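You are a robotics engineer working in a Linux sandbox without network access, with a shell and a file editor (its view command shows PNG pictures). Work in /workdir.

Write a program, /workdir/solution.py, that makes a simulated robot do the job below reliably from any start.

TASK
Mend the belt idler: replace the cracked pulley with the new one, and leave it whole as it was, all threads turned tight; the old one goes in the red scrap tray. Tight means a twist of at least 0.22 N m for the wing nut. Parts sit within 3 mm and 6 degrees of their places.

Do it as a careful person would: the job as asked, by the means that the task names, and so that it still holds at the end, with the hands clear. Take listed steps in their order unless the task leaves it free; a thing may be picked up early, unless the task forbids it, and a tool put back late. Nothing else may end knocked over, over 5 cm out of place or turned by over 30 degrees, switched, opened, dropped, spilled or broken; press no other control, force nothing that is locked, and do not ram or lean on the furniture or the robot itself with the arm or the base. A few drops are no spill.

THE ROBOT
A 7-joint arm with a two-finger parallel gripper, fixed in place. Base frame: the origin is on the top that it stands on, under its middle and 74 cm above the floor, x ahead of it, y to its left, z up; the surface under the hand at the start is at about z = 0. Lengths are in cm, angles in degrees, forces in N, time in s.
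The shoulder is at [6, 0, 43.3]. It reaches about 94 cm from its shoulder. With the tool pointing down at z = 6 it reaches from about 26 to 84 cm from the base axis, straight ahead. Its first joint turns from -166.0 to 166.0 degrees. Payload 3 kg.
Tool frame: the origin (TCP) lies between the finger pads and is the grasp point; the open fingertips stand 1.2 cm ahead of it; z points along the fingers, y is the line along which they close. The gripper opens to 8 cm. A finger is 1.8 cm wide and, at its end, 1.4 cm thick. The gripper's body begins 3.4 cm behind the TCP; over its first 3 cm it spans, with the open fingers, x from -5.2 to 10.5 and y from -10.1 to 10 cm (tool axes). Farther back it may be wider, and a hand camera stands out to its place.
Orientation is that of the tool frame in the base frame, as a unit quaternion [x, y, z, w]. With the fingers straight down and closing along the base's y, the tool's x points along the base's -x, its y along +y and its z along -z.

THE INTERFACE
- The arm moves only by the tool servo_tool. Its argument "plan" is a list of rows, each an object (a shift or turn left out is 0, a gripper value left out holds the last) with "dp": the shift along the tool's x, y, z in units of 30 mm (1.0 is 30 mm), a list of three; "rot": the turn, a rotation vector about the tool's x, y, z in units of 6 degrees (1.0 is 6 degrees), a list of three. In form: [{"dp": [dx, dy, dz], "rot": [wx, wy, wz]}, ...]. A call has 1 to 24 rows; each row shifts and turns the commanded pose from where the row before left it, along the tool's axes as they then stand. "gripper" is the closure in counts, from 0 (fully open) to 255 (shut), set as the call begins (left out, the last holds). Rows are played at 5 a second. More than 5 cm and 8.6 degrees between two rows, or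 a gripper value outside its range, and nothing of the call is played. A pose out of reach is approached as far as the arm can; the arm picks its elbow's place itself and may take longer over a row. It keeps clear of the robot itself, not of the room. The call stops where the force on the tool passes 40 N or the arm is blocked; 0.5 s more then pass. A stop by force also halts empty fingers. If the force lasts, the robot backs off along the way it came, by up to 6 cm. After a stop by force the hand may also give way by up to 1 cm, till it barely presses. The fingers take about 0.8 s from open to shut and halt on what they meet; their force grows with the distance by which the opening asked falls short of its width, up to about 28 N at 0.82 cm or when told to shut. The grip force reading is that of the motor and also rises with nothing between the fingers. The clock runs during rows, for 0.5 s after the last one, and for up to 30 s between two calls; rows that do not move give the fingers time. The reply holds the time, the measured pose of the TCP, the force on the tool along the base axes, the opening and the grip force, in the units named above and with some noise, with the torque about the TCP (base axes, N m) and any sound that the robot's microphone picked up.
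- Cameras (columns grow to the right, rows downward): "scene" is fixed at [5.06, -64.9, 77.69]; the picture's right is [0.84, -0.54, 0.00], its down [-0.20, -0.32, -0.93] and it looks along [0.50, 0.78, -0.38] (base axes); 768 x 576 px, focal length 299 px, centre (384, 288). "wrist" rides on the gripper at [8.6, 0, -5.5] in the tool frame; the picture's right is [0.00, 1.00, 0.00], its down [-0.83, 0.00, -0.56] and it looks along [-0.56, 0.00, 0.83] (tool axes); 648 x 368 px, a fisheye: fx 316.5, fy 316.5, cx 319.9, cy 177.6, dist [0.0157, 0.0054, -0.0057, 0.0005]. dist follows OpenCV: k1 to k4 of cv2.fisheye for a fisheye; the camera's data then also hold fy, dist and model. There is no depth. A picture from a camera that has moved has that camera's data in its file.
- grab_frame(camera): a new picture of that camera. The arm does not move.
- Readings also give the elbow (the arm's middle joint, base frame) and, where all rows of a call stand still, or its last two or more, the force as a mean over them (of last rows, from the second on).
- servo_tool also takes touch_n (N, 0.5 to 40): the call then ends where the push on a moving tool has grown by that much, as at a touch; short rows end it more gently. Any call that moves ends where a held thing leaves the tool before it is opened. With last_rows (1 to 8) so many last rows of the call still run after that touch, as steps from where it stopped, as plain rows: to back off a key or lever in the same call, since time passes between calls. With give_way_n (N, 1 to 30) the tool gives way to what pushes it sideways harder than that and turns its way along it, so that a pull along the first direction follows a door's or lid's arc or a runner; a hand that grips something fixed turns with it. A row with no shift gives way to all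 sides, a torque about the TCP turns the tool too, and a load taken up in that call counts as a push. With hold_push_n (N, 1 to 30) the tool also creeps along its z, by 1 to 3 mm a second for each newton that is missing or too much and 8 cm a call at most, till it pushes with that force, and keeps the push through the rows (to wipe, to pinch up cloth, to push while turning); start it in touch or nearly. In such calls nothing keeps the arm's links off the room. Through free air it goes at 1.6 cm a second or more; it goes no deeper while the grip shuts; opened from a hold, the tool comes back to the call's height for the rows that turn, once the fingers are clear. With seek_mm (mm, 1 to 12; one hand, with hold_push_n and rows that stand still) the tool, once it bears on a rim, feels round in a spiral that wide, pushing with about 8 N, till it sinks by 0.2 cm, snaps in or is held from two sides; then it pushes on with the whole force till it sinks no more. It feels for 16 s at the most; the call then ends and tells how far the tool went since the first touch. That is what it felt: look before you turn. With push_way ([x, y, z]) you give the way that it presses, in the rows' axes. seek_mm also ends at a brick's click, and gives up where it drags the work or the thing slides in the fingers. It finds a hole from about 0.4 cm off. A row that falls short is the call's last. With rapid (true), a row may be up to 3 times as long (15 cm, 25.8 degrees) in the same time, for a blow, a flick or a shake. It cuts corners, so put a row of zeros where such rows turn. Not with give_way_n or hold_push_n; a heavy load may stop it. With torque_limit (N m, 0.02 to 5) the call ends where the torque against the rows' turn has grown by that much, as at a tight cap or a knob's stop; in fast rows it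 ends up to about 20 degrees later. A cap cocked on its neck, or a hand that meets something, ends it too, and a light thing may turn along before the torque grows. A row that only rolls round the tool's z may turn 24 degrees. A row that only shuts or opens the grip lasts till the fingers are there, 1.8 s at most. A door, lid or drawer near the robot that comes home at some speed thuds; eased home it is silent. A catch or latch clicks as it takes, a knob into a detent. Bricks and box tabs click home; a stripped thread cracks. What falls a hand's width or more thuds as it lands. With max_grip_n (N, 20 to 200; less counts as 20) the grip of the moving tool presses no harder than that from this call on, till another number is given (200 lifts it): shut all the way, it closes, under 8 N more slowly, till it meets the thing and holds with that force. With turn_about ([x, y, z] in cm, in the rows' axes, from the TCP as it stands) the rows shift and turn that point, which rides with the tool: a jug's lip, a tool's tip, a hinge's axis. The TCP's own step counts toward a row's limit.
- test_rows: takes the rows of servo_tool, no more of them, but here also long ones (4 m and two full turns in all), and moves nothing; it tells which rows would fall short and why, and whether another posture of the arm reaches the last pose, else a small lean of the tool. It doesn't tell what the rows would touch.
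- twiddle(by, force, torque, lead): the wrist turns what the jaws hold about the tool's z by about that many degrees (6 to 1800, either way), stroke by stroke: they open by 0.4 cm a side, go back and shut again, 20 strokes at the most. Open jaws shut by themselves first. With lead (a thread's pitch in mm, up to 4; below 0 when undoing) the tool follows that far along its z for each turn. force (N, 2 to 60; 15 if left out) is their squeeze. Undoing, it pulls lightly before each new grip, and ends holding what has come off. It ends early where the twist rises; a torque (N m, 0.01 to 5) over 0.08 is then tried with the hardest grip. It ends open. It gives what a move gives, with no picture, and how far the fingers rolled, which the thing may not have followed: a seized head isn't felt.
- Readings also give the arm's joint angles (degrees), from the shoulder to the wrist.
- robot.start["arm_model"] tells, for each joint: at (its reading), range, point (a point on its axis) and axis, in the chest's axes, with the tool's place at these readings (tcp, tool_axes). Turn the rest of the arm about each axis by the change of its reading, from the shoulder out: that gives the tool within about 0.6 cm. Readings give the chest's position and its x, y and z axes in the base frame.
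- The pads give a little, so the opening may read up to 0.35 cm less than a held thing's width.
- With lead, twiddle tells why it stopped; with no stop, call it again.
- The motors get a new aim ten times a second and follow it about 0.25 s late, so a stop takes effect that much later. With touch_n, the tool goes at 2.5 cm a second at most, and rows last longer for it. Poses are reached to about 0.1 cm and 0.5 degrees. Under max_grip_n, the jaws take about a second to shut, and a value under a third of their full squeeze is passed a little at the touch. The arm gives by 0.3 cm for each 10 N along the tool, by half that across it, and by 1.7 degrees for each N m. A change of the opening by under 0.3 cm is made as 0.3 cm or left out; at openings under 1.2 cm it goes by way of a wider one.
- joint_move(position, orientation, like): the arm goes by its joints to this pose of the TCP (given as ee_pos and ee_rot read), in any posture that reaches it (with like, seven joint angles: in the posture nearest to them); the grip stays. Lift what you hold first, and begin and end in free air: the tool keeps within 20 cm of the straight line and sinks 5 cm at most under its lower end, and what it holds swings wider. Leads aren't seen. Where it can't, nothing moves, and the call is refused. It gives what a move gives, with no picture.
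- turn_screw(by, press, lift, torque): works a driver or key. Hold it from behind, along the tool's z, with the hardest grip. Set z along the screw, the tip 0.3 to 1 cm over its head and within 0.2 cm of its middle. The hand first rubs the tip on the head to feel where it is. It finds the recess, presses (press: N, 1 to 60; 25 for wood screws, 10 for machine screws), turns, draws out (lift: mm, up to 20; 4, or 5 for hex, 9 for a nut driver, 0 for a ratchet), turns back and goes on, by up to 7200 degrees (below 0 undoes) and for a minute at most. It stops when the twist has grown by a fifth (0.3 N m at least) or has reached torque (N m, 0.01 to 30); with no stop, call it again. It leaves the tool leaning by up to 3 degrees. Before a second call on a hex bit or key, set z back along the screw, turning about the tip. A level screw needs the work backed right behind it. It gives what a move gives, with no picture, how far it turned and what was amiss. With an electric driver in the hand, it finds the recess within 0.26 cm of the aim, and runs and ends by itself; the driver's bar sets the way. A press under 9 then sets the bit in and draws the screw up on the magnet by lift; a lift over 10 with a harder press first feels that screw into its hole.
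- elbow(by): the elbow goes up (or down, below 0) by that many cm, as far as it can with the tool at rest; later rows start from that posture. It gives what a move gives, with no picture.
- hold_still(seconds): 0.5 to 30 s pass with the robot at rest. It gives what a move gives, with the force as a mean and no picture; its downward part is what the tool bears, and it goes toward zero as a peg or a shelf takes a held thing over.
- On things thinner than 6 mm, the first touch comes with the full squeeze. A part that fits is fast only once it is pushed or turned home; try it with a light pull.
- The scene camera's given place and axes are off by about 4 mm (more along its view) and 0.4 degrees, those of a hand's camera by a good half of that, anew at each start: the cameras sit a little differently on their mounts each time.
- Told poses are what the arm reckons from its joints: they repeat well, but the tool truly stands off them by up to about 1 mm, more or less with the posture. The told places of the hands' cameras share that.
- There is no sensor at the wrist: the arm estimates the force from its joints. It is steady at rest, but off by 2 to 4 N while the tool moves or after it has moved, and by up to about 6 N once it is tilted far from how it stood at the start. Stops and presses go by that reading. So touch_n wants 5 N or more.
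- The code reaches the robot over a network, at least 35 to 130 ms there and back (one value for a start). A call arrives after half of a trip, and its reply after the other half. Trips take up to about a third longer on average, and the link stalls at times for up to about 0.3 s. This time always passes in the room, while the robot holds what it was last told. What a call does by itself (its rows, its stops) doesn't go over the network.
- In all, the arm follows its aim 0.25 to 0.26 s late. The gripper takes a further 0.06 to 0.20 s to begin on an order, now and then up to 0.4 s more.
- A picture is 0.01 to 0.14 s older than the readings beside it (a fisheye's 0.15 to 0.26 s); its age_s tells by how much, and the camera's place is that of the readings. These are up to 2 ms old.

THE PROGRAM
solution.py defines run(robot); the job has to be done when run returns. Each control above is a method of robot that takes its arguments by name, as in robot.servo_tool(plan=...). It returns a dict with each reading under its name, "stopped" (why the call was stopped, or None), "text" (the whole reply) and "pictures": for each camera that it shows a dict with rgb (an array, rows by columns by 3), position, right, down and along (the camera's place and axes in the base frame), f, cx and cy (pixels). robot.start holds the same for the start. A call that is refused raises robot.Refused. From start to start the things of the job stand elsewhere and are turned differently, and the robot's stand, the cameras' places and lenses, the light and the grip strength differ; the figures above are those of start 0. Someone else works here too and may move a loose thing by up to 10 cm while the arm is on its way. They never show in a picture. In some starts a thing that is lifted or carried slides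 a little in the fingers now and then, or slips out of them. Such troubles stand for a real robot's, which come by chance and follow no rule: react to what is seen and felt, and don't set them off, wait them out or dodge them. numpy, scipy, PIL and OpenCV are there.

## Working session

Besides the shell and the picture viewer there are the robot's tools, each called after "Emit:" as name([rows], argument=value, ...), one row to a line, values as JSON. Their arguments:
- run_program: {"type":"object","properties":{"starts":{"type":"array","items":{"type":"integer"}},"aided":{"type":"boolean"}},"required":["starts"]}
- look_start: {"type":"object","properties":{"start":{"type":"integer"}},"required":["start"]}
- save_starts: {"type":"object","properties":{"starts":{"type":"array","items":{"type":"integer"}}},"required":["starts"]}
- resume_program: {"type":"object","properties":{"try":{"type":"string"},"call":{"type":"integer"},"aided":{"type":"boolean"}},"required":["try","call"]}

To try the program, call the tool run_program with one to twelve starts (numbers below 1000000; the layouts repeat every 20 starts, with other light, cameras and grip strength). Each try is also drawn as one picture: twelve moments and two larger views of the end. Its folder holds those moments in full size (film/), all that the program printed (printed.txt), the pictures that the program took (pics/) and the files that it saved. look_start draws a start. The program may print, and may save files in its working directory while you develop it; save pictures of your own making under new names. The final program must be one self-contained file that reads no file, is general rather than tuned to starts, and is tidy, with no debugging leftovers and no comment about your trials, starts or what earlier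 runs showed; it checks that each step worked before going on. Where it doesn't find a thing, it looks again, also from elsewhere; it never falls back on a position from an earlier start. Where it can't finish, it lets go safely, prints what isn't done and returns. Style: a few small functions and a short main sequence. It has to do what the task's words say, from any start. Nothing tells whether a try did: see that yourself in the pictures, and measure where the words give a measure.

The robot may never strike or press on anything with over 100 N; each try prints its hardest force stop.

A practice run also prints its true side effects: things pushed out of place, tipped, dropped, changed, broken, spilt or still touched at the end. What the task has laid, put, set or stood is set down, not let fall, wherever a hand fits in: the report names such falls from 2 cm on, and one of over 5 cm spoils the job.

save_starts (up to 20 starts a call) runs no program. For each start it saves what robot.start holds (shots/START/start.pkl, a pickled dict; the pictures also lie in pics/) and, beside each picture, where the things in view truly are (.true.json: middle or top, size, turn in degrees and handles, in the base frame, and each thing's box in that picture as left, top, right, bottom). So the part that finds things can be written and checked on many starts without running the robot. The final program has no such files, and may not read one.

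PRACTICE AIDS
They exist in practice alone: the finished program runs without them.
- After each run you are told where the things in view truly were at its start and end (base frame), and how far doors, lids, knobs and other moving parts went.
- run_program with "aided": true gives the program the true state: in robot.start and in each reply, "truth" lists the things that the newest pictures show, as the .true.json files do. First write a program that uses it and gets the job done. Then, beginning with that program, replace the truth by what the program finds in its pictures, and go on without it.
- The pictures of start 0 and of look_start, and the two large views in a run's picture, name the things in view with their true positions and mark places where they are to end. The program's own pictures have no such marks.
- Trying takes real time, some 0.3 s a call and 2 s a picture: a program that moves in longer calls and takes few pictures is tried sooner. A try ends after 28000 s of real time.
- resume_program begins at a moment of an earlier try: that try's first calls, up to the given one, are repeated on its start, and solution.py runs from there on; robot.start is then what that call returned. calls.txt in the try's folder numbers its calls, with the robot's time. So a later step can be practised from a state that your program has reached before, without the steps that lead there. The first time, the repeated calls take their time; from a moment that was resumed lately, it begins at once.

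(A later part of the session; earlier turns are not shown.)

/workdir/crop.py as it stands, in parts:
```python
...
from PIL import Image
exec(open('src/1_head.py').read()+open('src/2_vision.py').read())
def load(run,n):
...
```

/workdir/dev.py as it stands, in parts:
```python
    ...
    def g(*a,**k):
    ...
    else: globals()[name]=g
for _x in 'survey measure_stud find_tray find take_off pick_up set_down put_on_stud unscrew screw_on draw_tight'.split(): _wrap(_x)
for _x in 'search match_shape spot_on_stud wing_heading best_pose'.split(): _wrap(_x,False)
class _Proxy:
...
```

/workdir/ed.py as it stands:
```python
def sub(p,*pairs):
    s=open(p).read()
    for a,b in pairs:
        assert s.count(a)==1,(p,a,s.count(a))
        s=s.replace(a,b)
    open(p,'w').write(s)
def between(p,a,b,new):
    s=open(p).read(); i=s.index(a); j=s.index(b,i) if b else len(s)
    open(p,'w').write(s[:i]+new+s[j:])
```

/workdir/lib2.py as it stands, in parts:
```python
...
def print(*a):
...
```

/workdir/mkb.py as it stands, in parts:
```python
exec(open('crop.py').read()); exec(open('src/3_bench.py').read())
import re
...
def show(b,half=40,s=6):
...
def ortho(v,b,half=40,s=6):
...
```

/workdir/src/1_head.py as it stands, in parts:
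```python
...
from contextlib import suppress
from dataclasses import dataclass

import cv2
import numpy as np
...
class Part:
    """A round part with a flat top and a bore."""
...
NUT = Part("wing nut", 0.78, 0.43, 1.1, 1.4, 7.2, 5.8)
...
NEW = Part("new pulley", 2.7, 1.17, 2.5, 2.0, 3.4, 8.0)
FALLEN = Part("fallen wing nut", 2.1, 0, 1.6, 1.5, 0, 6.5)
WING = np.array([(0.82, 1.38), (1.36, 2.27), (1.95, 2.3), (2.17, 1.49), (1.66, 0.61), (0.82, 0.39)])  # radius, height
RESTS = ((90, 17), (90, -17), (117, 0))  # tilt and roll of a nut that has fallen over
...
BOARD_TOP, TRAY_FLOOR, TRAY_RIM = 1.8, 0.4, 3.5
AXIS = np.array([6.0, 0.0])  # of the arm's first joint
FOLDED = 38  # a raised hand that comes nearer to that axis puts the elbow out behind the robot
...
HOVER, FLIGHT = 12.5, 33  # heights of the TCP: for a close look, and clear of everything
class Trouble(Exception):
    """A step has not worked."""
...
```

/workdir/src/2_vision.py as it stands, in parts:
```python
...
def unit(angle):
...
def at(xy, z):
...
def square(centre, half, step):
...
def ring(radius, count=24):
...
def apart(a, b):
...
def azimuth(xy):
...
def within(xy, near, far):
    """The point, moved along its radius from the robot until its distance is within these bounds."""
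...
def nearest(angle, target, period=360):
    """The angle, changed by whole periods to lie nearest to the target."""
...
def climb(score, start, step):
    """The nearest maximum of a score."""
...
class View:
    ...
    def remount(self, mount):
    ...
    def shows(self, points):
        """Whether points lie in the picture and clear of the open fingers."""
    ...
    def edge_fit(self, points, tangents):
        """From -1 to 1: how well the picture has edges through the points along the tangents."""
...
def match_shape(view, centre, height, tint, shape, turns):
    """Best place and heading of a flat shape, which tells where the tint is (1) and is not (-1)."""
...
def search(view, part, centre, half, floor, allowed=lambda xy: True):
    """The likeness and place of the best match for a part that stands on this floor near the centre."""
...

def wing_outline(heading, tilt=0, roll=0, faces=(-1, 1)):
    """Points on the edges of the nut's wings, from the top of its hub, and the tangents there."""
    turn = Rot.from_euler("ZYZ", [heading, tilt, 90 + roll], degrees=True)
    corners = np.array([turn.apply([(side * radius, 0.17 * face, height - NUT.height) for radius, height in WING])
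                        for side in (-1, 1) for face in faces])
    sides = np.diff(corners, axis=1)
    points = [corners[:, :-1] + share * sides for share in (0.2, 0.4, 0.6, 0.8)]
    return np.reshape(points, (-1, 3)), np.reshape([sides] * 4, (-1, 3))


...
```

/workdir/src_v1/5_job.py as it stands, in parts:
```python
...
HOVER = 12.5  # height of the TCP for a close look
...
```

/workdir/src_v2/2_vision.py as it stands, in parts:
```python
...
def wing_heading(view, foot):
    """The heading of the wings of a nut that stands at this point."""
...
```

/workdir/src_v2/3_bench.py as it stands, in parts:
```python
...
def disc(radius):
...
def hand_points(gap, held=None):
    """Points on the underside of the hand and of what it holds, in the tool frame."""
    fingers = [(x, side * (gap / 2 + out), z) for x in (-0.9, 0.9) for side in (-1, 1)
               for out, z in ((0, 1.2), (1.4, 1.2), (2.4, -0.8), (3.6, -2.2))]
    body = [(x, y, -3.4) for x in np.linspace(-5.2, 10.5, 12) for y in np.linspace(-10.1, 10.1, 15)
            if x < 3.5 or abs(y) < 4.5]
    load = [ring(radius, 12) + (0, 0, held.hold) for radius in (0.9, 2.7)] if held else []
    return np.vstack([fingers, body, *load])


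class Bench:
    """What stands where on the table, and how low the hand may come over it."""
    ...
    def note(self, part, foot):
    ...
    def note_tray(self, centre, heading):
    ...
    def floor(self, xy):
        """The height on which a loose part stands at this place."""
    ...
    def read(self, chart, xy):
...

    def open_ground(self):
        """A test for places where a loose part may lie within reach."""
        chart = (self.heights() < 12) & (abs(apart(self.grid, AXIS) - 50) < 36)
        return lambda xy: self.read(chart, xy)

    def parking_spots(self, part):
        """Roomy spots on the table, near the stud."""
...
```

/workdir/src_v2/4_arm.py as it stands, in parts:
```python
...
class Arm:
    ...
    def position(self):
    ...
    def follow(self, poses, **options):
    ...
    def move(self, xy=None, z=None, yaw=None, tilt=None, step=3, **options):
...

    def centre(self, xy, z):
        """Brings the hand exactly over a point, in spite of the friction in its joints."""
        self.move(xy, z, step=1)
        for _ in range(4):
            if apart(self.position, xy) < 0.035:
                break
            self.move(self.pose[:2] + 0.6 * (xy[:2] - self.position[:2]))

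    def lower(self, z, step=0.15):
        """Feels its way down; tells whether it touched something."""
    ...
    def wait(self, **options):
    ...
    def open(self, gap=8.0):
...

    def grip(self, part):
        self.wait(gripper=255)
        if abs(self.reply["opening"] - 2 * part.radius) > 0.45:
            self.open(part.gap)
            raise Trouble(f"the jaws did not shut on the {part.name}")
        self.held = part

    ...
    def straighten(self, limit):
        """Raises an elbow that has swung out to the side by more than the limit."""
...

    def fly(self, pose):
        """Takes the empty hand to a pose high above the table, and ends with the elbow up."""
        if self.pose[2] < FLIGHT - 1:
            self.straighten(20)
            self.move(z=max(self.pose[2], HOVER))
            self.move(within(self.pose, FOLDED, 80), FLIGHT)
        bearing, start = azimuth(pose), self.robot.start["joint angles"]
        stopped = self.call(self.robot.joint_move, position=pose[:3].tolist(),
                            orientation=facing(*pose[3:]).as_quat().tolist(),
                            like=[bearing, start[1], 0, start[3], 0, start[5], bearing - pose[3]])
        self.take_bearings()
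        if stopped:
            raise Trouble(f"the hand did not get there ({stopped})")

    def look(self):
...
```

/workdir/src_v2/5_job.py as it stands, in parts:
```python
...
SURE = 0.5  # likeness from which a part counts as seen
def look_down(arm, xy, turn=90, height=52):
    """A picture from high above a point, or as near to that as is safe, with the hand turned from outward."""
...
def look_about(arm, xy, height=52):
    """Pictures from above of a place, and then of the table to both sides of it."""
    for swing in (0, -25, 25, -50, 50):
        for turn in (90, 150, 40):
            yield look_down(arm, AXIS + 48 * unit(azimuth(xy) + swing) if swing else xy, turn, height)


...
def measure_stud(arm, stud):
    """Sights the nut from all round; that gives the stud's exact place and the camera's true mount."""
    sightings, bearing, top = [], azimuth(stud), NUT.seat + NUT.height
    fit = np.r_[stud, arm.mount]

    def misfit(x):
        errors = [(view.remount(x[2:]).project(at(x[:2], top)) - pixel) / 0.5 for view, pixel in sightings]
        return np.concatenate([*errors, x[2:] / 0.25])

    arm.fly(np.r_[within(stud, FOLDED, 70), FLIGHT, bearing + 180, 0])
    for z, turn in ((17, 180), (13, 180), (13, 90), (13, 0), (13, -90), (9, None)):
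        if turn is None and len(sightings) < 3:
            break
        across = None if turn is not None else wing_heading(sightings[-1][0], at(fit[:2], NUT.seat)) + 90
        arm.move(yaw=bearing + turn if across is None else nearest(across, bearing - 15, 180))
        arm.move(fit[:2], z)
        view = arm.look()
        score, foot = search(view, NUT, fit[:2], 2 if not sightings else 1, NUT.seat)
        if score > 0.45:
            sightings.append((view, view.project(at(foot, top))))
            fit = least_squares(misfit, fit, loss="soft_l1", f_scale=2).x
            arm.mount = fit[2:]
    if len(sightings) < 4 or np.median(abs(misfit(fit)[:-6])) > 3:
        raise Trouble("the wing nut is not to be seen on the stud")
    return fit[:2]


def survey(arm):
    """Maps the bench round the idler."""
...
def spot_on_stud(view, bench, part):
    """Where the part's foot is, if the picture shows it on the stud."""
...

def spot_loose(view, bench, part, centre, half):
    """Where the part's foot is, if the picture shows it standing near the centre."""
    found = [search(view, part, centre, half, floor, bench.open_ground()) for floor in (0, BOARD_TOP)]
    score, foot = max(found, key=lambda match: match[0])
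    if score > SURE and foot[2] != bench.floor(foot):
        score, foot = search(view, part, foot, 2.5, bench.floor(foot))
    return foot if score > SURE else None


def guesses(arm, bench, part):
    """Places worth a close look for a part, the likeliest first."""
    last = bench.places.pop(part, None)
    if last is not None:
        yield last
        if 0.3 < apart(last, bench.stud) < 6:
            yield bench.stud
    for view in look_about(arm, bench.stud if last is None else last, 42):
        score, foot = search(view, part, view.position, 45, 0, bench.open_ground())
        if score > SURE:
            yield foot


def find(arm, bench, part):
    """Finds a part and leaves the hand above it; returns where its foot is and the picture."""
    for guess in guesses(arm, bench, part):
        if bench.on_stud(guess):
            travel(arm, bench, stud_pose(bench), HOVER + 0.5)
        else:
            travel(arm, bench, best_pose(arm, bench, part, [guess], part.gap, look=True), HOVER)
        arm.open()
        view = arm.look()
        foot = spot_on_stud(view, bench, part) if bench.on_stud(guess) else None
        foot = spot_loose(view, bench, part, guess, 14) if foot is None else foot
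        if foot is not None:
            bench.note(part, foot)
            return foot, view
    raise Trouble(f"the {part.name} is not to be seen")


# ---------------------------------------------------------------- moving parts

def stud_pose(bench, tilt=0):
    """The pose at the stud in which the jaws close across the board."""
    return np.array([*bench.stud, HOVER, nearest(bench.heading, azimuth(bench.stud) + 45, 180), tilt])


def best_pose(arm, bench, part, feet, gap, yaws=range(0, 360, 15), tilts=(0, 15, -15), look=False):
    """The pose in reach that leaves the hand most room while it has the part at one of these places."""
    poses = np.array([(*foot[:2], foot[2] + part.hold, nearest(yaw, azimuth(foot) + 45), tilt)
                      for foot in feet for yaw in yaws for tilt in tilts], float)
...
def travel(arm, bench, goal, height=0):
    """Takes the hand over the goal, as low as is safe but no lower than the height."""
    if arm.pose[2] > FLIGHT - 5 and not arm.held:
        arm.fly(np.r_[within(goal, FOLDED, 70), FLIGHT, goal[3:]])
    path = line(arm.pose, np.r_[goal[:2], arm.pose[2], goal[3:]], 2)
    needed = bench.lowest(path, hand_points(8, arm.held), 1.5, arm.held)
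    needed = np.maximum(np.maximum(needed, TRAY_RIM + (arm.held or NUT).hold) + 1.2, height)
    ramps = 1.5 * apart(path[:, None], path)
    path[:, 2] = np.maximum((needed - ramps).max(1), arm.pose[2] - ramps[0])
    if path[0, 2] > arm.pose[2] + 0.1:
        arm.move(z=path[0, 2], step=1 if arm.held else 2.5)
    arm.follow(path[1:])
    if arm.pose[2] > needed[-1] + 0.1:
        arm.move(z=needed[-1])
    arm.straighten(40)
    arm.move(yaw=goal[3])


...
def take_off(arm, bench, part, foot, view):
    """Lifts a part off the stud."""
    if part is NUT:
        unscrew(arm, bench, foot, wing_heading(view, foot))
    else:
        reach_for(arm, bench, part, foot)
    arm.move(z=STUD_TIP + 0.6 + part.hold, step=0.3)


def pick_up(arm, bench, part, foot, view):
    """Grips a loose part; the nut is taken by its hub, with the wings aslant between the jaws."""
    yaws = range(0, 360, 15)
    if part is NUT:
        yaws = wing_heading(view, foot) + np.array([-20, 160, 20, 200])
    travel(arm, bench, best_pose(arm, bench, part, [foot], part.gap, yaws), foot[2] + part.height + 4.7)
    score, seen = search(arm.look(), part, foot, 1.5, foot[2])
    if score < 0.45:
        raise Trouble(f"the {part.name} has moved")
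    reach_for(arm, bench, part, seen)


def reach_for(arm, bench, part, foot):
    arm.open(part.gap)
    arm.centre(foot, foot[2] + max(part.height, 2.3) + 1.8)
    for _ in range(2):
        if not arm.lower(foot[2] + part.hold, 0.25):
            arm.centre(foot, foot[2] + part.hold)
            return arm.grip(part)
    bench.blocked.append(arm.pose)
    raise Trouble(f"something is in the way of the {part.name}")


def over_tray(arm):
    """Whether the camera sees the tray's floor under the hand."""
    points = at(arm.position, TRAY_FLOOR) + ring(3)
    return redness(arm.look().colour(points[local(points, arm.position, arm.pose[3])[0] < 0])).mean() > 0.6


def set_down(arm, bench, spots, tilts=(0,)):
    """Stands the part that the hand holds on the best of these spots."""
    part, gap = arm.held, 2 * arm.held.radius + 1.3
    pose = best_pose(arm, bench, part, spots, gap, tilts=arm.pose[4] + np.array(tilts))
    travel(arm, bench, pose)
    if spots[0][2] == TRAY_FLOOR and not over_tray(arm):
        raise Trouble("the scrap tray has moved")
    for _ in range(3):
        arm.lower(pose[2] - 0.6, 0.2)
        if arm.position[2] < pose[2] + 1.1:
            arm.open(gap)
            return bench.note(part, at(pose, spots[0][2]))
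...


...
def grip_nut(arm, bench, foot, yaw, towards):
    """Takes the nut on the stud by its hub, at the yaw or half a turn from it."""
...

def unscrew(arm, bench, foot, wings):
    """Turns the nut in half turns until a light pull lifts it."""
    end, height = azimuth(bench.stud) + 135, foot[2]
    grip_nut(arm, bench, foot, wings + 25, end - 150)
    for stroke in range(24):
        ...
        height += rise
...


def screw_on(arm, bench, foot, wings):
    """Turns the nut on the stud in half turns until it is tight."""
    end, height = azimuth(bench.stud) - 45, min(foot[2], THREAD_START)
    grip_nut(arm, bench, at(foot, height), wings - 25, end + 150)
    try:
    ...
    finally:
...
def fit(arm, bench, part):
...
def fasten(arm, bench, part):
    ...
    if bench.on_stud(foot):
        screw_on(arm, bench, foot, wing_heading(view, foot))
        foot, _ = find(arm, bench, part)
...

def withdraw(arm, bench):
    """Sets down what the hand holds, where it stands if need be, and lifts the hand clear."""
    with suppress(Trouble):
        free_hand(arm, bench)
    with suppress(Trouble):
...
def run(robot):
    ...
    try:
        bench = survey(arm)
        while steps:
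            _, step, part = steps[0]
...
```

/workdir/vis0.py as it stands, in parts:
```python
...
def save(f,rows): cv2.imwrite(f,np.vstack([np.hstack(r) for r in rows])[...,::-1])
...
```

```bash
cd /workdir && grep -n '' runs/023_start69/log.txt | sed -n 50,85p | cut -c1-230; grep -n 'stopped in\|stopped:' runs/023_start{43,46,51,52,53}/log.txt | grep -v "touch_n\|torque_limit\|seek_mm\|left the" | cut -c1-220 | head -30
```

```text
50: = best_pose(wing nut,arr,2.86) -> [19.44, 43.12, 1.4, 180.0, 0.0]
51: !! DROP wing nut [24.37 37.76  9.83]
52: !! set_down Slip the wing nut slipped out of the fingers
53:> find(wing nut) #127
54: = best_pose(wing nut,([22.0, 40.41, 0.0]),5.80) -> [22.0, 40.41, 1.4, -30.0, -15.0]
55: . elbow {'by': 20} t 197.8 [22.1, 40.45, 12.51] F [0.6, -0.4, 0.7] T -0.01 op 7.97 j3 -34.1  ['out of reach, approached as far as the arm can: row 1']
56: = search(v14,wing nut,[22.0, 40.41, 0.0],14,0) -> (0.55,[27.42, 37.06, 0.0])
57: = search(v14,wing nut,[22.0, 40.41, 0.0],14,1.50) -> (0.48,[27.13, 39.26, 1.5])
58: = search(v14,wing nut,[27.42, 37.06, 0.0],2.50,1.50) -> (0.48,[25.95, 37.96, 1.5])
59: . elbow {'by': 20} t 201.7 [22.09, 40.46, 12.5] F [-0.6, -1.3, -0.5] T 0.02 op 7.97 j3 -30.4  ['out of reach, approached as far as the arm can: row 1']
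60: . elbow {'by': 20} t 202.6 [22.08, 40.46, 12.5] F [-0.5, -1.2, -0.4] T 0.02 op 7.97 j3 -30.4  ['out of reach, approached as far as the arm can: row 1']
61: . elbow {'by': 20} t 203.5 [22.08, 40.46, 12.5] F [-0.6, -1.3, -0.4] T 0.01 op 7.97 j3 -30.4  ['out of reach, approached as far as the arm can: row 1']
62: . elbow {'by': 20} t 204.4 [22.08, 40.46, 12.5] F [-0.6, -1.4, -0.4] T 0.02 op 7.97 j3 -30.4  ['out of reach, approached as far as the arm can: row 1']
63: . servo {} t 207.4 [22.18, 40.46, 26.2] F [-0.4, 0.7, 0.3] T -0.1 op 7.97 j3 -90.1  ['out of reach, approached as far as the arm can: row 5 (row 5']
64: !! find Trouble the hand did not get there (out of reach)
65:> find(wing nut) #141
66: . elbow {'by': 20} t 208.2 [22.18, 40.46, 26.2] F [-0.4, 0.6, 0.3] T -0.1 op 7.97 j3 -90.0  ['out of reach, approached as far as the arm can: row 1']
67: . elbow {'by': 20} t 209.1 [22.18, 40.46, 26.2] F [-0.4, 0.7, 0.4] T -0.1 op 7.97 j3 -90.0  ['out of reach, approached as far as the arm can: row 1']
68: . elbow {'by': 20} t 210.0 [22.18, 40.46, 26.2] F [-0.4, 0.6, 0.3] T -0.1 op 7.97 j3 -90.0  ['out of reach, approached as far as the arm can: row 1']
69: . elbow {'by': 20} t 210.9 [22.18, 40.47, 26.2] F [-0.4, 0.7, 0.3] T -0.1 op 7.97 j3 -90.0  ['out of reach, approached as far as the arm can: row 1']
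70: . servo {} t 212.5 [22.16, 40.46, 26.26] F [-0.7, 0.9, -0.6] T -0.09 op 7.97 j3 -90.7  ['out of reach, approached as far as the arm can: row 1 (row 1']
71: !! find Trouble the hand did not get there (out of reach)
72:> find(wing nut) #147
73: . elbow {'by': 20} t 213.4 [22.16, 40.46, 26.26] F [-0.8, 0.9, -0.6] T -0.1 op 7.97 j3 -90.7  ['out of reach, approached as far as the arm can: row 1']
74: . elbow {'by': 20} t 214.2 [22.17, 40.46, 26.26] F [-0.8, 0.9, -0.5] T -0.1 op 7.97 j3 -90.7  ['out of reach, approached as far as the arm can: row 1']
75: . elbow {'by': 20} t 215.2 [22.17, 40.46, 26.26] F [-0.7, 1.0, -0.5] T -0.09 op 7.97 j3 -90.7  ['out of reach, approached as far as the arm can: row 1']
76: . elbow {'by': 20} t 216.0 [22.17, 40.46, 26.26] F [-0.7, 0.9, -0.5] T -0.1 op 7.97 j3 -90.7  ['out of reach, approached as far as the arm can: row 1']
77: . servo {} t 217.6 [22.13, 40.53, 26.38] F [-0.1, -0.3, -0.7] T -0.02 op 7.97 j3 -91.1  ['out of reach, approached as far as the arm can: row 1 (row 1']
78: !! find Trouble the hand did not get there (out of reach)
79:> find(wing nut) #153
80: . elbow {'by': 20} t 218.5 [22.13, 40.54, 26.38] F [-0.1, -0.5, -0.6] T -0.02 op 7.97 j3 -91.0  ['out of reach, approached as far as the arm can: row 1']
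81: . elbow {'by': 20} t 219.4 [22.13, 40.54, 26.38] F [-0.1, -0.5, -0.7] T -0.02 op 7.97 j3 -91.0  ['out of reach, approached as far as the arm can: row 1']
82: . elbow {'by': 20} t 220.3 [22.13, 40.54, 26.38] F [-0.2, -0.5, -0.7] T -0.02 op 7.97 j3 -91.0  ['out of reach, approached as far as the arm can: row 1']
83: . elbow {'by': 20} t 221.2 [22.13, 40.54, 26.38] F [-0.1, -0.6, -0.7] T -0.01 op 7.97 j3 -91.0  ['out of reach, approached as far as the arm can: row 1']
84: . servo {} t 222.8 [22.22, 40.61, 26.45] F [-1.0, -1.5, 1.1] T 0.03 op 7.97 j3 -90.3  ['out of reach, approached as far as the arm can: row 1 (row 1']
85: !! find Trouble the hand did not get there (out of reach)
runs/023_start43/log.txt:208: . servo {} t 538.6 [20.92, 45.77, 6.98] F [0.3, -2.2, -0.1] T 0.14 op 5.8 j3 -2.5  ['stopped in row 6: the force on the tool passed its limit at ']
runs/023_start43/log.txt:209: !! pick_up Trouble the hand did not get there (stopped in row 6: the force on the tool passed its limit at 42 N (the readings are from after the stop); the commanded pose is now the measured
runs/023_start43/log.txt:256: . servo {} t 617.2 [20.97, 45.64, 6.98] F [-0.8, -1.8, 0.2] T 0.14 op 5.78 j3 -4.9  ['stopped in row 6: the force on the tool passed its limit at ']
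runs/023_start43/log.txt:257: !! pick_up Trouble the hand did not get there (stopped in row 6: the force on the tool passed its limit at 45 N (the readings are from after the stop); the commanded pose is now the measured
runs/023_start43/log.txt:279: . servo {} t 643.5 [21.03, 45.7, 7.03] F [-0.7, -0.4, 1.5] T 0.11 op 5.78 j3 -6.9  ['stopped in row 6: the force on the tool passed its limit at ']
runs/023_start43/log.txt:280: !! pick_up Trouble the hand did not get there (stopped in row 6: the force on the tool passed its limit at 45 N (the readings are from after the stop); the commanded pose is now the measured
runs/023_start43/log.txt:291: . servo {} t 659.3 [21.1, 45.78, 7.03] F [-1.3, -2.1, 2.4] T 0.13 op 5.74 j3 -5.5  ['stopped in row 6: the force on the tool passed its limit at ']
runs/023_start43/log.txt:292: !! pick_up Trouble the hand did not get there (stopped in row 6: the force on the tool passed its limit at 44 N (the readings are from after the stop); the commanded pose is now the measured
runs/023_start43/log.txt:346: . servo {} t 750.9 [21.41, 46.35, 7.12] F [0.2, -0.1, -0.4] T 0.1 op 5.8 j3 -6.0  ['stopped in row 6: the force on the tool passed its limit at ']
runs/023_start43/log.txt:347: !! pick_up Trouble the hand did not get there (stopped in row 6: the force on the tool passed its limit at 44 N (the readings are from after the stop); the commanded pose is now the measured
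runs/023_start46/log.txt:362: . servo {} t 813.0 [16.98, 74.73, 26.61] F [-0.7, -0.8, -4.0] T 0.01 op 7.98 j3 7.7  ['stopped in row 4: the force on the tool passed its limit at ']
runs/023_start46/log.txt:363: !! find Trouble the hand did not get there (stopped in row 4: the force on the tool passed its limit at 41 N (the readings are from after the stop); the commanded pose is now the measured on
runs/023_start46/log.txt:399: . servo {} t 882.0 [35.14, 38.74, 7.04] F [-1.7, -1.4, 2.1] T 0.11 op 5.77 j3 -6.1  ['stopped in row 6: the force on the tool passed its limit at ']
runs/023_start46/log.txt:400: !! pick_up Trouble the hand did not get there (stopped in row 6: the force on the tool passed its limit at 46 N (the readings are from after the stop); the commanded pose is now the measured
runs/023_start51/log.txt:79: . servo {} t 244.9 [7.66, 50.01, 23.21] F [-0.2, -0.2, 4.0] T 0.08 op 8.0 j3 -18.3  ['stopped in row 5: the force on the tool passed its limit at ']
runs/023_start51/log.txt:80: !! find Trouble the hand did not get there (stopped in row 5: the force on the tool passed its limit at 96 N (the readings are from after the stop); the commanded pose is now the measured one
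runs/023_start51/log.txt:86: . servo {} t 257.9 [7.96, 50.08, 23.21] F [-2.2, 0.1, -0.7] T 0.02 op 8.0 j3 -17.2  ['stopped in row 4: the force on the tool passed its limit at ']
runs/023_start51/log.txt:87: !! find Trouble the hand did not get there (stopped in row 4: the force on the tool passed its limit at 86 N (the readings are from after the stop); the commanded pose is now the measured one
runs/023_start51/log.txt:326: . servo {} t 763.0 [36.52, 32.51, 7.22] F [0.3, -0.5, 5.8] T 0.01 op 5.75 j3 12.9  ['stopped in row 6: the force on the tool passed its limit at ']
runs/023_start51/log.txt:327: !! pick_up Trouble the hand did not get there (stopped in row 6: the force on the tool passed its limit at 48 N (the readings are from after the stop); the commanded pose is now the measured
runs/023_start52/log.txt:76: . servo {} t 233.1 [53.59, 12.1, 6.95] F [-1.6, 0.6, 2.2] T 0.07 op 5.81 j3 -20.6  ['stopped in row 6: the force on the tool passed its limit at ']
runs/023_start52/log.txt:77: !! pick_up Trouble the hand did not get there (stopped in row 6: the force on the tool passed its limit at 41 N (the readings are from after the stop); the commanded pose is now the measured 
```

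```bash
cd /workdir && cat > t13.py <<'E'
exec(open('mkb.py').read())
import re
def bench_of(run):
    t=open(f'runs/{run}/log.txt').read()
    stud=np.array(eval(re.search(r'= measure_stud -> (.*)',t).group(1)))
    m=re.findall(r'match_shape\(v(\d+),.*,1.[58]0\) -> \(.*,(\d+)\)',t)[-1]; n=int(m[0]); heading=int(m[1])
    mount=pickle.load(open(f'runs/{run}/v{n+11}.pkl','rb'))['mount']
    views=[load(run,n+k).remount(mount) for k in range(1,5)]
    b=Bench(views,stud,heading)
    s,c,h=max((match_shape(v,v.position,3,redness,tray_shape,range(0,180,5)) for v in views),key=lambda f:f[0]); b.note_tray(c,h)
    s,f=max((search(v,NEW,stud,55,0,b.open_ground()) for v in views),key=lambda f:f[0]); b.note(NEW,f)
    return b,views
rows=[]
for r,p in (('51',(7.66,50)),('46',(17,74.7))):
    b,views=bench_of('023_start'+r); m=show(b,60,6).copy()
    un=b.unseen[30:-31,30:-31][::-1]; un=cv2.resize(un.astype(np.uint8),m.shape[:2],interpolation=0); m[un>0]//=2
    o=[ortho(v,b,60,6).copy() for v in (views[0],views[3])]
    D=pickle.load(open(f'runs/023_start{r}/v3.pkl','rb'))
    for im in [m]+o:
        px=lambda q:(int(360+6*(q[0]-b.stud[0])),int(360-6*(q[1]-b.stud[1])))
        cv2.circle(im,px(p),8,(255,255,255),2)
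        for t in D['truth']:
            if t['name']=='leaflet':
                c=np.array(t['centre'][:2]); cs=[c+sx*t['size'][0]/2*unit(t['yaw'])+sy*t['size'][1]/2*unit(t['yaw']+90) for sx,sy in((1,1),(1,-1),(-1,-1),(-1,1))]
                cv2.polylines(im,[np.array([px(q) for q in cs])],True,(0,255,0),1)
    print([t for t in D['truth'] if t['name']=='leaflet'])
    rows.append(np.hstack([m]+o))
Image.fromarray(np.vstack(rows)).resize((1620,1080)).save('pics/a.png')
E
python3 t13.py
```

```text
[]
[]
```

View /workdir/pics/a.png

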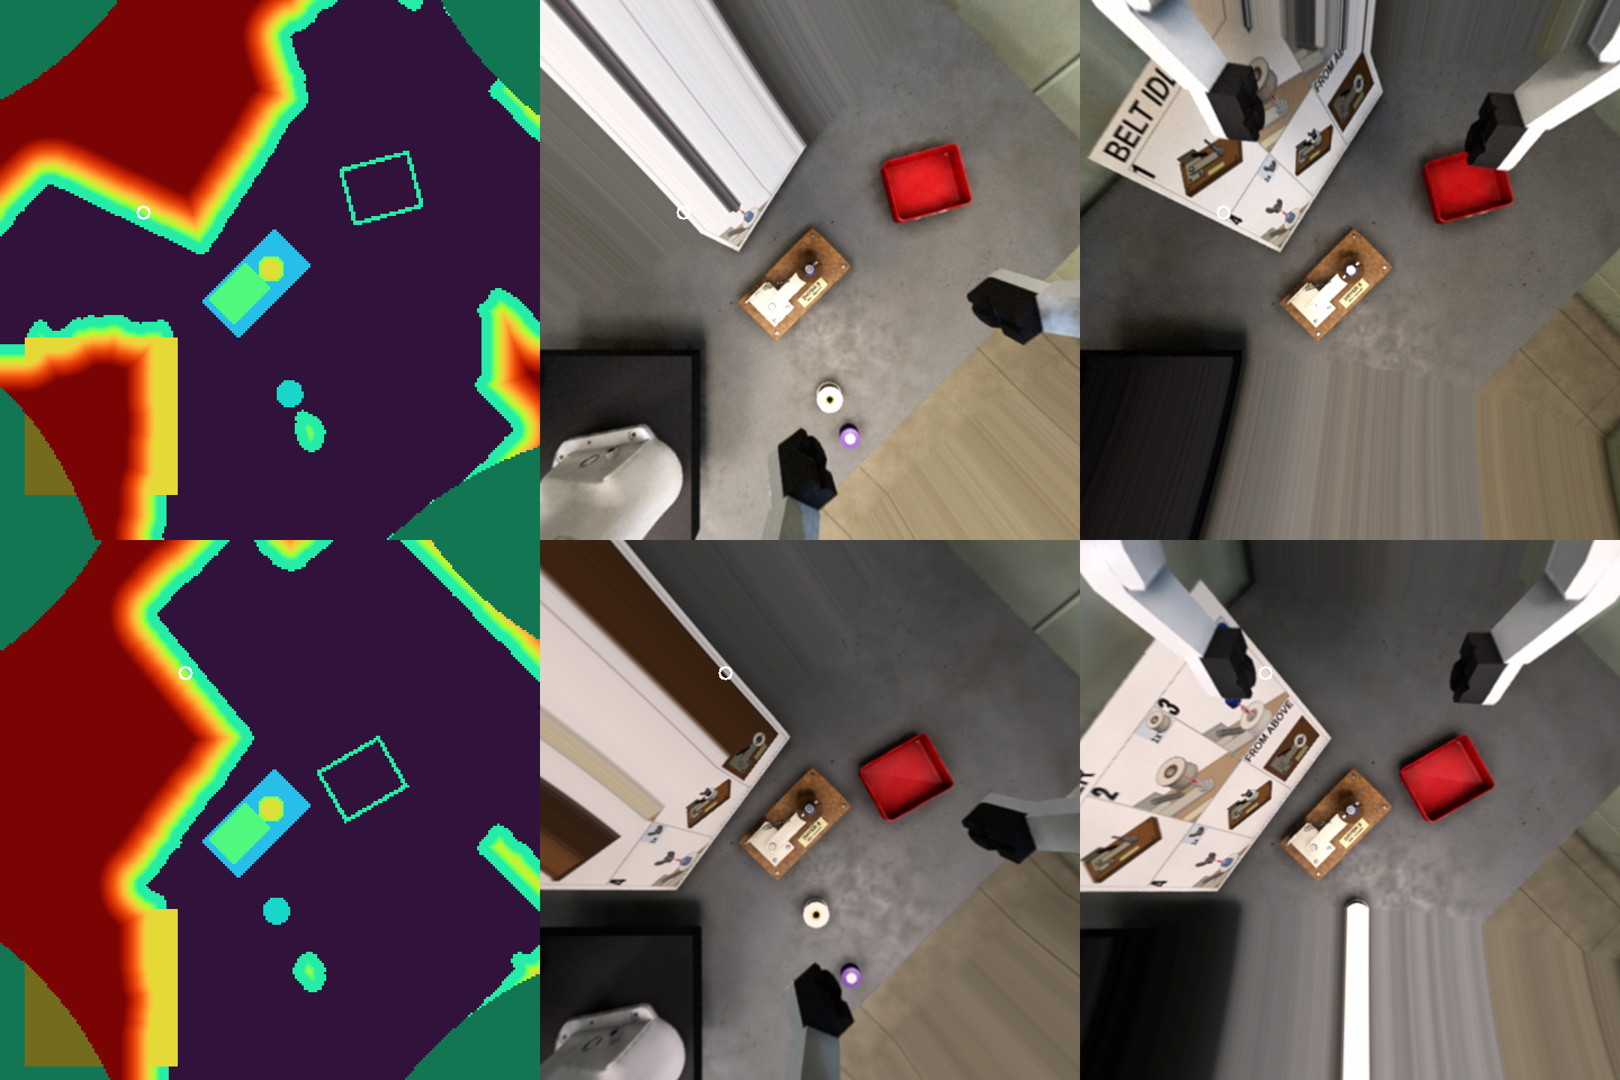

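```bash
cd /workdir && python3 - <<'E'
from ed import *
sub('src/1_head.py',('FALLEN = Part("fallen wing nut", 2.1, 0, 1.6, 1.5, 0, 6.5)\n',''))
between('src/2_vision.py','def wing_outline',None,'''def wing_outline(heading, tilt=0, roll=0, faces=(1,)):
    """Points on the edges of the nut's wings, from the top of its hub, and the tangents there."""
    turn = Rot.from_euler("ZYZ", [heading, tilt, 90 + roll], degrees=True)
    corners = np.array([turn.apply([(side * radius, 0.17 * face, height - NUT.height) for radius, height in WING])
                        for side in (-1, 1) for face in faces])
    sides = np.diff(corners, axis=1)
    points = [corners[:, :-1] + share * sides for share in (0.2, 0.4, 0.6, 0.8)]
    return np.reshape(points, (-1, 3)), np.reshape([sides] * 4, (-1, 3))


def wing_fit(view, top, *attitude):
    points, tangents = wing_outline(*attitude)
    return view.edge_fit(top + points, tangents).mean()


def wings(view, foot):
    """How well the picture has the wings of a nut that stands at this point, and their heading."""
    return max((wing_fit(view, foot + (0, 0, NUT.height), heading - 90, 0, 0, (-1, 1)), heading)
               for heading in range(0, 180, 3))


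def search_fallen(view, centre, half, floor):
    """The likeness and place of the best match for a nut on its side, and the heading from its hub to its wings."""
    top = floor + NUT.radius
    sight = at(centre, top) - view.position
    step = np.linalg.norm(sight) / view.picture["f"]
    grid, reach = at(square(centre, half, step), top), int(4 / step)
    fits = [np.float32(view.edge_fit(grid, at(unit(angle), 0)) * view.shows(grid)) for angle in (0, 45)]
    matches = []
    for heading, rest in product(range(0, 360, 8), RESTS):
        points, tangents = (v[:, :2] - v[:, 2:] * sight[:2] / sight[2] for v in wing_outline(heading, *rest))
        kernel = np.zeros((2 * reach + 1, 2 * reach + 1, 2))
        np.add.at(kernel, tuple(np.rint(reach + points / step).astype(int).T[::-1]),
                  unit(2 * np.degrees(np.arctan2(tangents[:, 1], tangents[:, 0]))))
        scores = sum(cv2.filter2D(fit, -1, kernel[..., i]) for i, fit in enumerate(fits))
        matches.append((scores.max(), *grid.reshape(-1, 3)[scores.argmax(), :2], heading / 10, rest))
    found = []
    for _, *start, rest in sorted(matches)[-6:]:
        x = climb(lambda x: wing_fit(view, at(x, top), 10 * x[2], *rest), np.array(start), 0.15)
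        found.append((wing_fit(view, at(x, top), 10 * x[2], *rest), at(x, floor), 10 * x[2]))
    return max(found, key=lambda match: match[0])
''')
sub('src/1_head.py',('from dataclasses import dataclass\n','from dataclasses import dataclass\nfrom itertools import product\n'))
E
cat > t24.py <<'E'
exec(open('mkb.py').read())
import re,glob,time
def bench_of(run):
    t=open(f'runs/{run}/log.txt').read()
    stud=np.array(eval(re.search(r'= measure_stud -> (.*)',t).group(1)))
    m=re.findall(r'match_shape\(v(\d+),.*,1.[58]0\) -> \(.*,(\d+)\)',t)[-1]; n=int(m[0]); heading=int(m[1])
    mount=pickle.load(open(f'runs/{run}/v{n+11}.pkl','rb'))['mount']
    views=[load(run,n+k).remount(mount) for k in range(1,5)]
    b=Bench(views,stud,heading)
    s,c,h=max((match_shape(v,v.position,3,redness,tray_shape,range(0,180,5)) for v in views),key=lambda f:f[0]); b.note_tray(c,h)
    s,f=max((search(v,NEW,stud,55,0,b.open_ground()) for v in views),key=lambda f:f[0]); b.note(NEW,f)
    return b,views
if __name__=='__main__':
  for d in sorted(glob.glob('runs/023*')):
    t=open(d+'/log.txt').read(); r=d[5:]; seen=set(); b,_=bench_of(r)
    for m in re.finditer(r'search\(v(\d+),wing nut,(\[.*?\]),14,0\)',t):
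        n=int(m[1]); g=np.array(eval(m[2])); key=tuple((g[:2]/4).round())
        if key in seen or len(seen)>7: continue
        seen.add(key); v=load(r,n)
        tr=[x for x in pickle.load(open(f'runs/{r}/v{n}.pkl','rb'))['truth'] if x['name']=='wing nut']
        c=np.array(tr[0]['centre']) if tr else np.array([0,0,0.]); tilt=tr[0]['tilt'] if tr else -1
        s,f=max((search(v,NUT,g,14,fl,b.open_ground()) for fl in (0,BOARD_TOP)),key=lambda m:m[0])
        if f[2]!=b.floor(f): s,f=search(v,NUT,f,2.5,b.floor(f))
        s2,f2,h=search_fallen(v,g,6,b.floor(g))
        print(r,n,'tilt',tilt,'dist %.0f'%apart(g,c),'| up %.2f wings %.2f err %.1f floor %.1f'%(s,wings(v,f)[0],apart(f,c),f[2]),'| fallen %.2f err %.1f'%(s2,apart(f2,c)))
E
time python3 t24.py
```

```text
023_start43 14 tilt 0 dist 14 | up 0.51 wings 0.04 err 17.4 floor 1.8 | fallen 0.49 err 13.6
023_start43 16 tilt 0 dist 18 | up 0.67 wings 0.16 err 0.2 floor 0.0 | fallen 0.52 err 14.3
023_start43 34 tilt 0 dist 0 | up 0.80 wings 0.34 err 0.1 floor 0.0 | fallen 0.44 err 0.4
023_start43 36 tilt 120 dist 12 | up 0.51 wings 0.20 err 14.4 floor 1.8 | fallen 0.62 err 7.8
023_start43 38 tilt 120 dist 19 | up 0.44 wings 0.39 err 14.1 floor 1.8 | fallen 0.53 err 20.7
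023_start43 40 tilt 120 dist 23 | up 0.38 wings 0.10 err 16.6 floor 1.8 | fallen 0.49 err 23.6
023_start43 44 tilt 120 dist 20 | up 0.47 wings 0.22 err 17.4 floor 1.8 | fallen 0.47 err 18.4
023_start43 49 tilt -1 dist 65 | up 0.49 wings 0.14 err 66.5 floor 0.0 | fallen 0.54 err 66.8
023_start45 15 tilt 0 dist 2 | up 0.94 wings 0.47 err 0.0 floor 0.0 | fallen 0.57 err 1.3
023_start45 31 tilt 0 dist 0 | up 0.86 wings 0.43 err 0.0 floor 0.0 | fallen 0.59 err 1.1
023_start46 16 tilt 90 dist 6 | up 0.50 wings 0.11 err 4.4 floor 1.8 | fallen 0.62 err 2.2
023_start46 19 tilt 90 dist 14 | up 0.50 wings -0.14 err 13.8 floor 0.0 | fallen 0.51 err 14.0
023_start46 37 tilt 90 dist 8 | up 0.46 wings 0.16 err 4.4 floor 1.8 | fallen 0.48 err 2.9
023_start46 39 tilt 90 dist 11 | up 0.52 wings 0.17 err 0.3 floor 0.0 | fallen 0.40 err 11.9
023_start46 41 tilt 90 dist 0 | up 0.50 wings 0.08 err 3.7 floor 1.8 | fallen 0.91 err 0.1
023_start46 43 tilt 90 dist 4 | up 0.45 wings 0.21 err 4.1 floor 1.8 | fallen 0.79 err 0.5
023_start46 45 tilt 90 dist 4 | up 0.47 wings 0.20 err 4.2 floor 1.8 | fallen 0.64 err 2.9
023_start46 46 tilt 90 dist 9 | up 0.42 wings 0.19 err 5.2 floor 1.8 | fallen 0.60 err 11.8
023_start47 19 tilt 90 dist 4 | up 0.47 wings 0.09 err 2.4 floor 0.0 | fallen 0.70 err 0.2
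023_start47 21 tilt 90 dist 24 | up 0.71 wings -0.07 err 23.7 floor 0.0 | fallen 0.47 err 23.3
023_start50 14 tilt 0 dist 0 | up 0.75 wings 0.27 err 0.1 floor 0.0 | fallen 0.42 err 0.8
023_start51 14 tilt 90 dist 8 | up 0.51 wings -0.24 err 12.7 floor 1.8 | fallen 0.50 err 14.2
023_start51 16 tilt 90 dist 13 | up 0.45 wings 0.11 err 10.4 floor 1.8 | fallen 0.62 err 13.0
023_start51 21 tilt 90 dist 43 | up 0.42 wings 0.09 err 29.6 floor 0.0 | fallen 0.35 err 46.4
023_start51 23 tilt 90 dist 19 | up 0.56 wings -0.03 err 18.1 floor 0.0 | fallen 0.52 err 19.1
023_start51 45 tilt 90 dist 14 | up 0.44 wings 0.23 err 10.0 floor 1.8 | fallen 0.46 err 10.4
023_start51 51 tilt 90 dist 2 | up 0.50 wings 0.18 err 9.0 floor 1.8 | fallen 0.71 err 0.1
023_start51 53 tilt 90 dist 9 | up 0.45 wings 0.19 err 9.4 floor 1.8 | fallen 0.51 err 8.4
023_start51 57 tilt 90 dist 17 | up 0.40 wings 0.29 err 10.2 floor 1.8 | fallen 0.54 err 17.2
023_start52 15 tilt 90 dist 4 | up 0.49 wings 0.21 err 4.3 floor 1.8 | fallen 0.82 err 0.1
023_start52 17 tilt 90 dist 5 | up 0.49 wings 0.11 err 4.5 floor 1.8 | fallen 0.58 err 3.6
023_start52 20 tilt 90 dist 9 | up 0.41 wings 0.10 err 6.5 floor 1.8 | fallen 0.57 err 10.9
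023_start52 22 tilt 90 dist 12 | up 0.55 wings -0.04 err 10.9 floor 0.0 | fallen 0.50 err 10.3
023_start52 44 tilt 90 dist 13 | up 0.45 wings 0.20 err 5.2 floor 1.8 | fallen 0.43 err 13.5
023_start52 48 tilt 90 dist 49 | up 0.45 wings 0.19 err 34.6 floor 0.0 | fallen 0.29 err 47.2
023_start52 50 tilt 90 dist 10 | up 0.46 wings 0.14 err 5.5 floor 1.8 | fallen 0.44 err 5.3
023_start52 53 tilt 90 dist 10 | up 0.43 wings 0.22 err 5.6 floor 1.8 | fallen 0.39 err 11.8
023_start53 14 tilt 0 dist 3 | up 0.72 wings 0.39 err 0.1 floor 1.8 | fallen 0.56 err 0.5
023_start53 17 tilt 0 dist 18 | up 0.66 wings -0.07 err 17.3 floor 0.0 | fallen 0.51 err 16.3
023_start69 14 tilt 90 dist 3 | up 0.47 wings 0.10 err 4.1 floor 1.8 | fallen 0.83 err 0.1
023_start79 14 tilt 120 dist 6 | up 0.47 wings 0.20 err 9.6 floor 1.8 | fallen 0.59 err 11.0
023_start79 16 tilt 120 dist 28 | up 0.68 wings -0.06 err 26.6 floor 0.0 | fallen 0.49 err 27.8
real	1m38.439s
user	1m34.807s
sys	0m3.400s
```

```bash
cd /workdir && python3 - <<'E'
from ed import *
sub('src/3_bench.py',
('''    load = [ring(radius, 12) + (0, 0, held.hold) for radius in (0.9, 2.7)] if held else []
    return np.vstack([fingers, body, *load])''','''    wrist = [ring(5.2, 8) - (0, 0, back) for back in (9, 15, 21)]
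    load = [ring(radius, 12) + (0, 0, held.hold) for radius in (0.9, 2.7)] if held else []
    return np.vstack([fingers, body, *wrist, *load])'''),
('''    def open_ground(self):
        """A test for places where a loose part may lie within reach."""
        chart = (self.heights() < 12) & (abs(apart(self.grid, AXIS) - 50) < 36)
        return lambda xy: self.read(chart, xy)''','''    def open_ground(self, margin=0, tried=()):
        """A test for places in reach where a loose part may lie, this far from tall things and not yet tried."""
        heights = self.heights()
        chart = (heights < 12) & (cv2.dilate(heights, disc(margin)) < 25) & ~self.unseen
        chart &= np.all([abs(apart(self.grid, AXIS) - 50) < 36, *(apart(self.grid, xy) > 2 for xy in tried)], axis=0)
        return lambda xy: self.read(chart, xy)'''))
sub('src/4_arm.py',
('''    def grip(self, part):
        self.wait(gripper=255)
        if abs(self.reply["opening"] - 2 * part.radius) > 0.45:''','''    def grip(self, part, radius=None):
        self.wait(gripper=255)
        if abs(self.reply["opening"] - 2 * (radius or part.radius)) > 0.45:'''),
('''    def centre(self, xy, z):
        """Brings the hand exactly over a point, in spite of the friction in its joints."""''','''    def centre(self, xy, z=None):
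        """Brings the hand exactly over a point, in spite of the friction in its joints."""'''),
('''    def fly(self, pose):
        """Takes the empty hand to a pose high above the table, and ends with the elbow up."""
        if self.pose[2] < FLIGHT - 1:
            self.straighten(20)
            self.move(z=max(self.pose[2], HOVER))
            self.move(within(self.pose, FOLDED, 80), FLIGHT)
''','''    def rise(self):
        """Lifts the empty hand clear of everything, or as near to that as this posture allows."""
        self.move(z=max(self.pose[2], HOVER))
        self.move(tilt=0)
        self.straighten(20)
        try:
            self.move(within(self.pose, FOLDED, 80), FLIGHT)
        except Trouble:
            if self.reply["stopped"] or self.pose[2] < 22:
                raise

    def fly(self, pose):
        """Takes the empty hand to a pose high above the table, and ends with the elbow up."""
        if self.pose[2] < FLIGHT - 1:
            self.rise()
'''))
J='src/5_job.py'
sub(J,
('''            yield look_down(arm, AXIS + 48 * unit(azimuth(xy) + swing) if swing else xy, turn, height)''',
'''            with suppress(Trouble):
                yield look_down(arm, AXIS + 48 * unit(azimuth(xy) + swing) if swing else xy, turn, height)'''),
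('wing_heading(sightings[-1][0], at(fit[:2], NUT.seat)) + 90','wings(sightings[-1][0], at(fit[:2], NUT.seat))[1] + 90'),
('unscrew(arm, bench, foot, wing_heading(view, foot))','unscrew(arm, bench, foot, wings(view, foot)[1])'),
('yaws = wing_heading(view, foot) +','yaws = wings(view, foot)[1] +'),
('screw_on(arm, bench, foot, wing_heading(view, foot))','screw_on(arm, bench, foot, wings(view, foot)[1])'),
('def unscrew(arm, bench, foot, wings):','def unscrew(arm, bench, foot, heading):'),
('grip_nut(arm, bench, foot, wings + 25,','grip_nut(arm, bench, foot, heading + 25,'),
('def screw_on(arm, bench, foot, wings):','def screw_on(arm, bench, foot, heading):'),
('at(foot, height), wings - 25,','at(foot, height), heading - 25,'),
('''        score, foot = search(view, part, foot, 2.5, bench.floor(foot))
    return foot if score > SURE else None''','''        score, foot = search(view, part, foot, 2.5, bench.floor(foot))
    return foot if convincing(view, part, score, foot) else None'''),
('''def spot_loose(''','''def convincing(view, part, score, foot):
    """Whether a match counts as seen; screw heads and a pulley's bore look much like the hub of the nut."""
    return score > SURE if part is not NUT else score > SURE + 0.08 and wings(view, foot)[0] > 0.08


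def spot_loose('''),
('''    if score < 0.45:
        raise Trouble(f"the {part.name} has moved")''','''    if score < 0.3:
        raise Trouble(f"the {part.name} has moved")'''),
('''    arm.centre(foot, foot[2] + max(part.height, 2.3) + 1.8)
    for _ in range(2):''','''    arm.centre(foot)
    for _ in range(2):'''),
('part, gap = arm.held, 2 * arm.held.radius + 1.3','part, gap = arm.held, arm.reply["opening"] + 1.3'),
('''    if arm.pose[2] > FLIGHT - 5 and not arm.held:
        arm.fly(np.r_[within(goal, FOLDED, 70), FLIGHT, goal[3:]])
''','''    guard = {}
    if arm.pose[2] > FLIGHT - 5 and not arm.held:
        arm.fly(np.r_[within(goal, FOLDED, 70), FLIGHT, goal[3:]])
        guard["touch_n"] = 15
'''),
('''    arm.follow(path[1:])
    if arm.pose[2] > needed[-1] + 0.1:
        arm.move(z=needed[-1])
''','''    if arm.follow(path[1:], **guard) or path[-1, 2] > needed[-1] + 0.1 and arm.move(z=needed[-1], **guard):
        raise Trouble("something is in the way of the hand")
'''),
('''def over_tray(''','''def stand_up(arm, bench, place, heading):
    """Takes a fallen nut by the tips of its wings and swings the hand over, which puts the nut on its foot."""
    yaw, tilts, end = heading + 180, (-20, -5, 10), 45
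    if abs(nearest(yaw - azimuth(place) - 45, 0)) > 150:
        yaw, tilts, end = heading, (40, 20, 0), -20
    place = place + at(0.2 * unit(heading), 0)
    travel(arm, bench, best_pose(arm, bench, NUT, [place], NUT.gap, [yaw], tilts), place[2] + 6)
    arm.open(NUT.gap)
    arm.centre(place)
    arm.lower(place[2] + 0.8)
    arm.move(z=arm.position[2] + 0.1)
    arm.grip(NUT, WING[:, 0].max())
    set_down(arm, bench, bench.parking_spots(NUT), [end - arm.pose[4]])


def over_tray('''),
('''        bench = survey(arm)
''','''        bench = persist(3, survey, arm)
'''),
('''def withdraw(''','''def persist(times, action, *arguments):
    for _ in range(times - 1):
        with suppress(Trouble):
            return action(*arguments)
    return action(*arguments)


def withdraw('''))
between(J,'def guesses','# ---------------------------------------------------------------- moving','''def guesses(arm, bench, part):
    """Places worth a close look for a part, the likeliest first, and how far about each to look."""
    last, tried = bench.places.get(part), []
    if last is not None:
        yield last, 14
        if 0.3 < apart(last, bench.stud) < 6:
            yield bench.stud, 14
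    for view in look_about(arm, bench.stud if last is None else last, 42):
        untried = bench.open_ground(10, tried)
        score, foot, _ = search_fallen(view, last, 15, 0) if part is NUT else (0, None, None)
        if score < SURE + 0.1 or not untried(foot):
            score, foot = search(view, part, view.position, 45, 0, untried)
        if score > SURE:
            tried.append(foot)
            yield foot, 3


def find(arm, bench, part):
    """Finds a part and leaves the hand above it; returns where its foot is and the picture."""
    for guess, half in guesses(arm, bench, part):
        on_stud = bench.on_stud(guess)
        try:
            pose = stud_pose(bench) if on_stud else best_pose(arm, bench, part, [guess], part.gap, look=True)
            travel(arm, bench, pose, HOVER + 0.5 * on_stud)
        except Trouble:
            continue
        arm.open()
        view = arm.look()
        foot = spot_on_stud(view, bench, part) if on_stud else None
        foot = spot_loose(view, bench, part, guess, half) if foot is None else foot
        if foot is not None:
            bench.note(part, foot)
            return foot, view
        if part is NUT:
            score, place, heading = search_fallen(view, guess, min(half, 6), bench.floor(guess))
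            if score > 0.66 and place[2] == bench.floor(place):
                bench.note(NUT, place)
                stand_up(arm, bench, place, heading)
                raise Trouble("the wing nut keeps falling over")
        bench.blocked.append(pose)
    raise Trouble(f"the {part.name} is not to be seen")


''')
sub('dev.py',("screw_on draw_tight'","screw_on draw_tight stand_up'"),("spot_on_stud wing_heading","spot_on_stud wings search_fallen"))
E
bash mk.sh dev; grep -n "DROP\|Slip the" runs/023_start{46,47,51,52,69,79,43}/log.txt | grep -i "nut" | cut -c1-150; for s in 46 47 51 52 69 79 43; do echo $s; grep -n -A1 "Slip the wing" runs/023_start$s/log.txt | grep find; done; sed -n 128,140p runs/023_start47/calls.txt | cut -c1-200
```

```text
1072 solution.py
runs/023_start46/log.txt:55: !! DROP wing nut [37.14 43.09 10.91]
runs/023_start46/log.txt:56: !! set_down Slip the wing nut slipped out of the fingers
runs/023_start47/log.txt:62: !! set_down Slip the wing nut slipped out of the fingers
runs/023_start51/log.txt:52: !! DROP wing nut [36.93 36.08 10.92]
runs/023_start51/log.txt:53: !! set_down Slip the wing nut slipped out of the fingers
runs/023_start52/log.txt:53: !! DROP wing nut [57.35 12.08 10.95]
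runs/023_start52/log.txt:54: !! set_down Slip the wing nut slipped out of the fingers
runs/023_start69/log.txt:51: !! DROP wing nut [24.37 37.76  9.83]
runs/023_start69/log.txt:52: !! set_down Slip the wing nut slipped out of the fingers
runs/023_start79/log.txt:50: !! DROP wing nut [22.3  43.49 10.94]
runs/023_start79/log.txt:51: !! set_down Slip the wing nut slipped out of the fingers
runs/023_start43/log.txt:52: !! DROP wing nut [24.73 48.06 10.97]
runs/023_start43/log.txt:53: !! set_down Slip the wing nut slipped out of the fingers
runs/023_start43/log.txt:166: !! DROP wing nut [24.17 52.97 10.82]
runs/023_start43/log.txt:167: !! put_on_stud Slip the wing nut slipped out of the fingers
46
57-> find(wing nut) #138
47
63-> find(wing nut) #137
51
54-> find(wing nut) #126
52
55-> find(wing nut) #129
69
53-> find(wing nut) #127
79
52-> find(wing nut) #121
43
54-> find(wing nut) #126
168-> find(wing nut) #349
128 190.2 s servo_tool
129 192.8 s servo_tool
130 193.6 s servo_tool
131 195.3 s servo_tool
132 197.8 s servo_tool
133 200.0 s servo_tool
134 200.8 s servo_tool
135 200.9 s test_rows
136 201.7 s servo_tool
137 203.2 s servo_tool
138 203.4 s test_rows
139 204.6 s servo_tool
140 205.3 s servo_tool
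```

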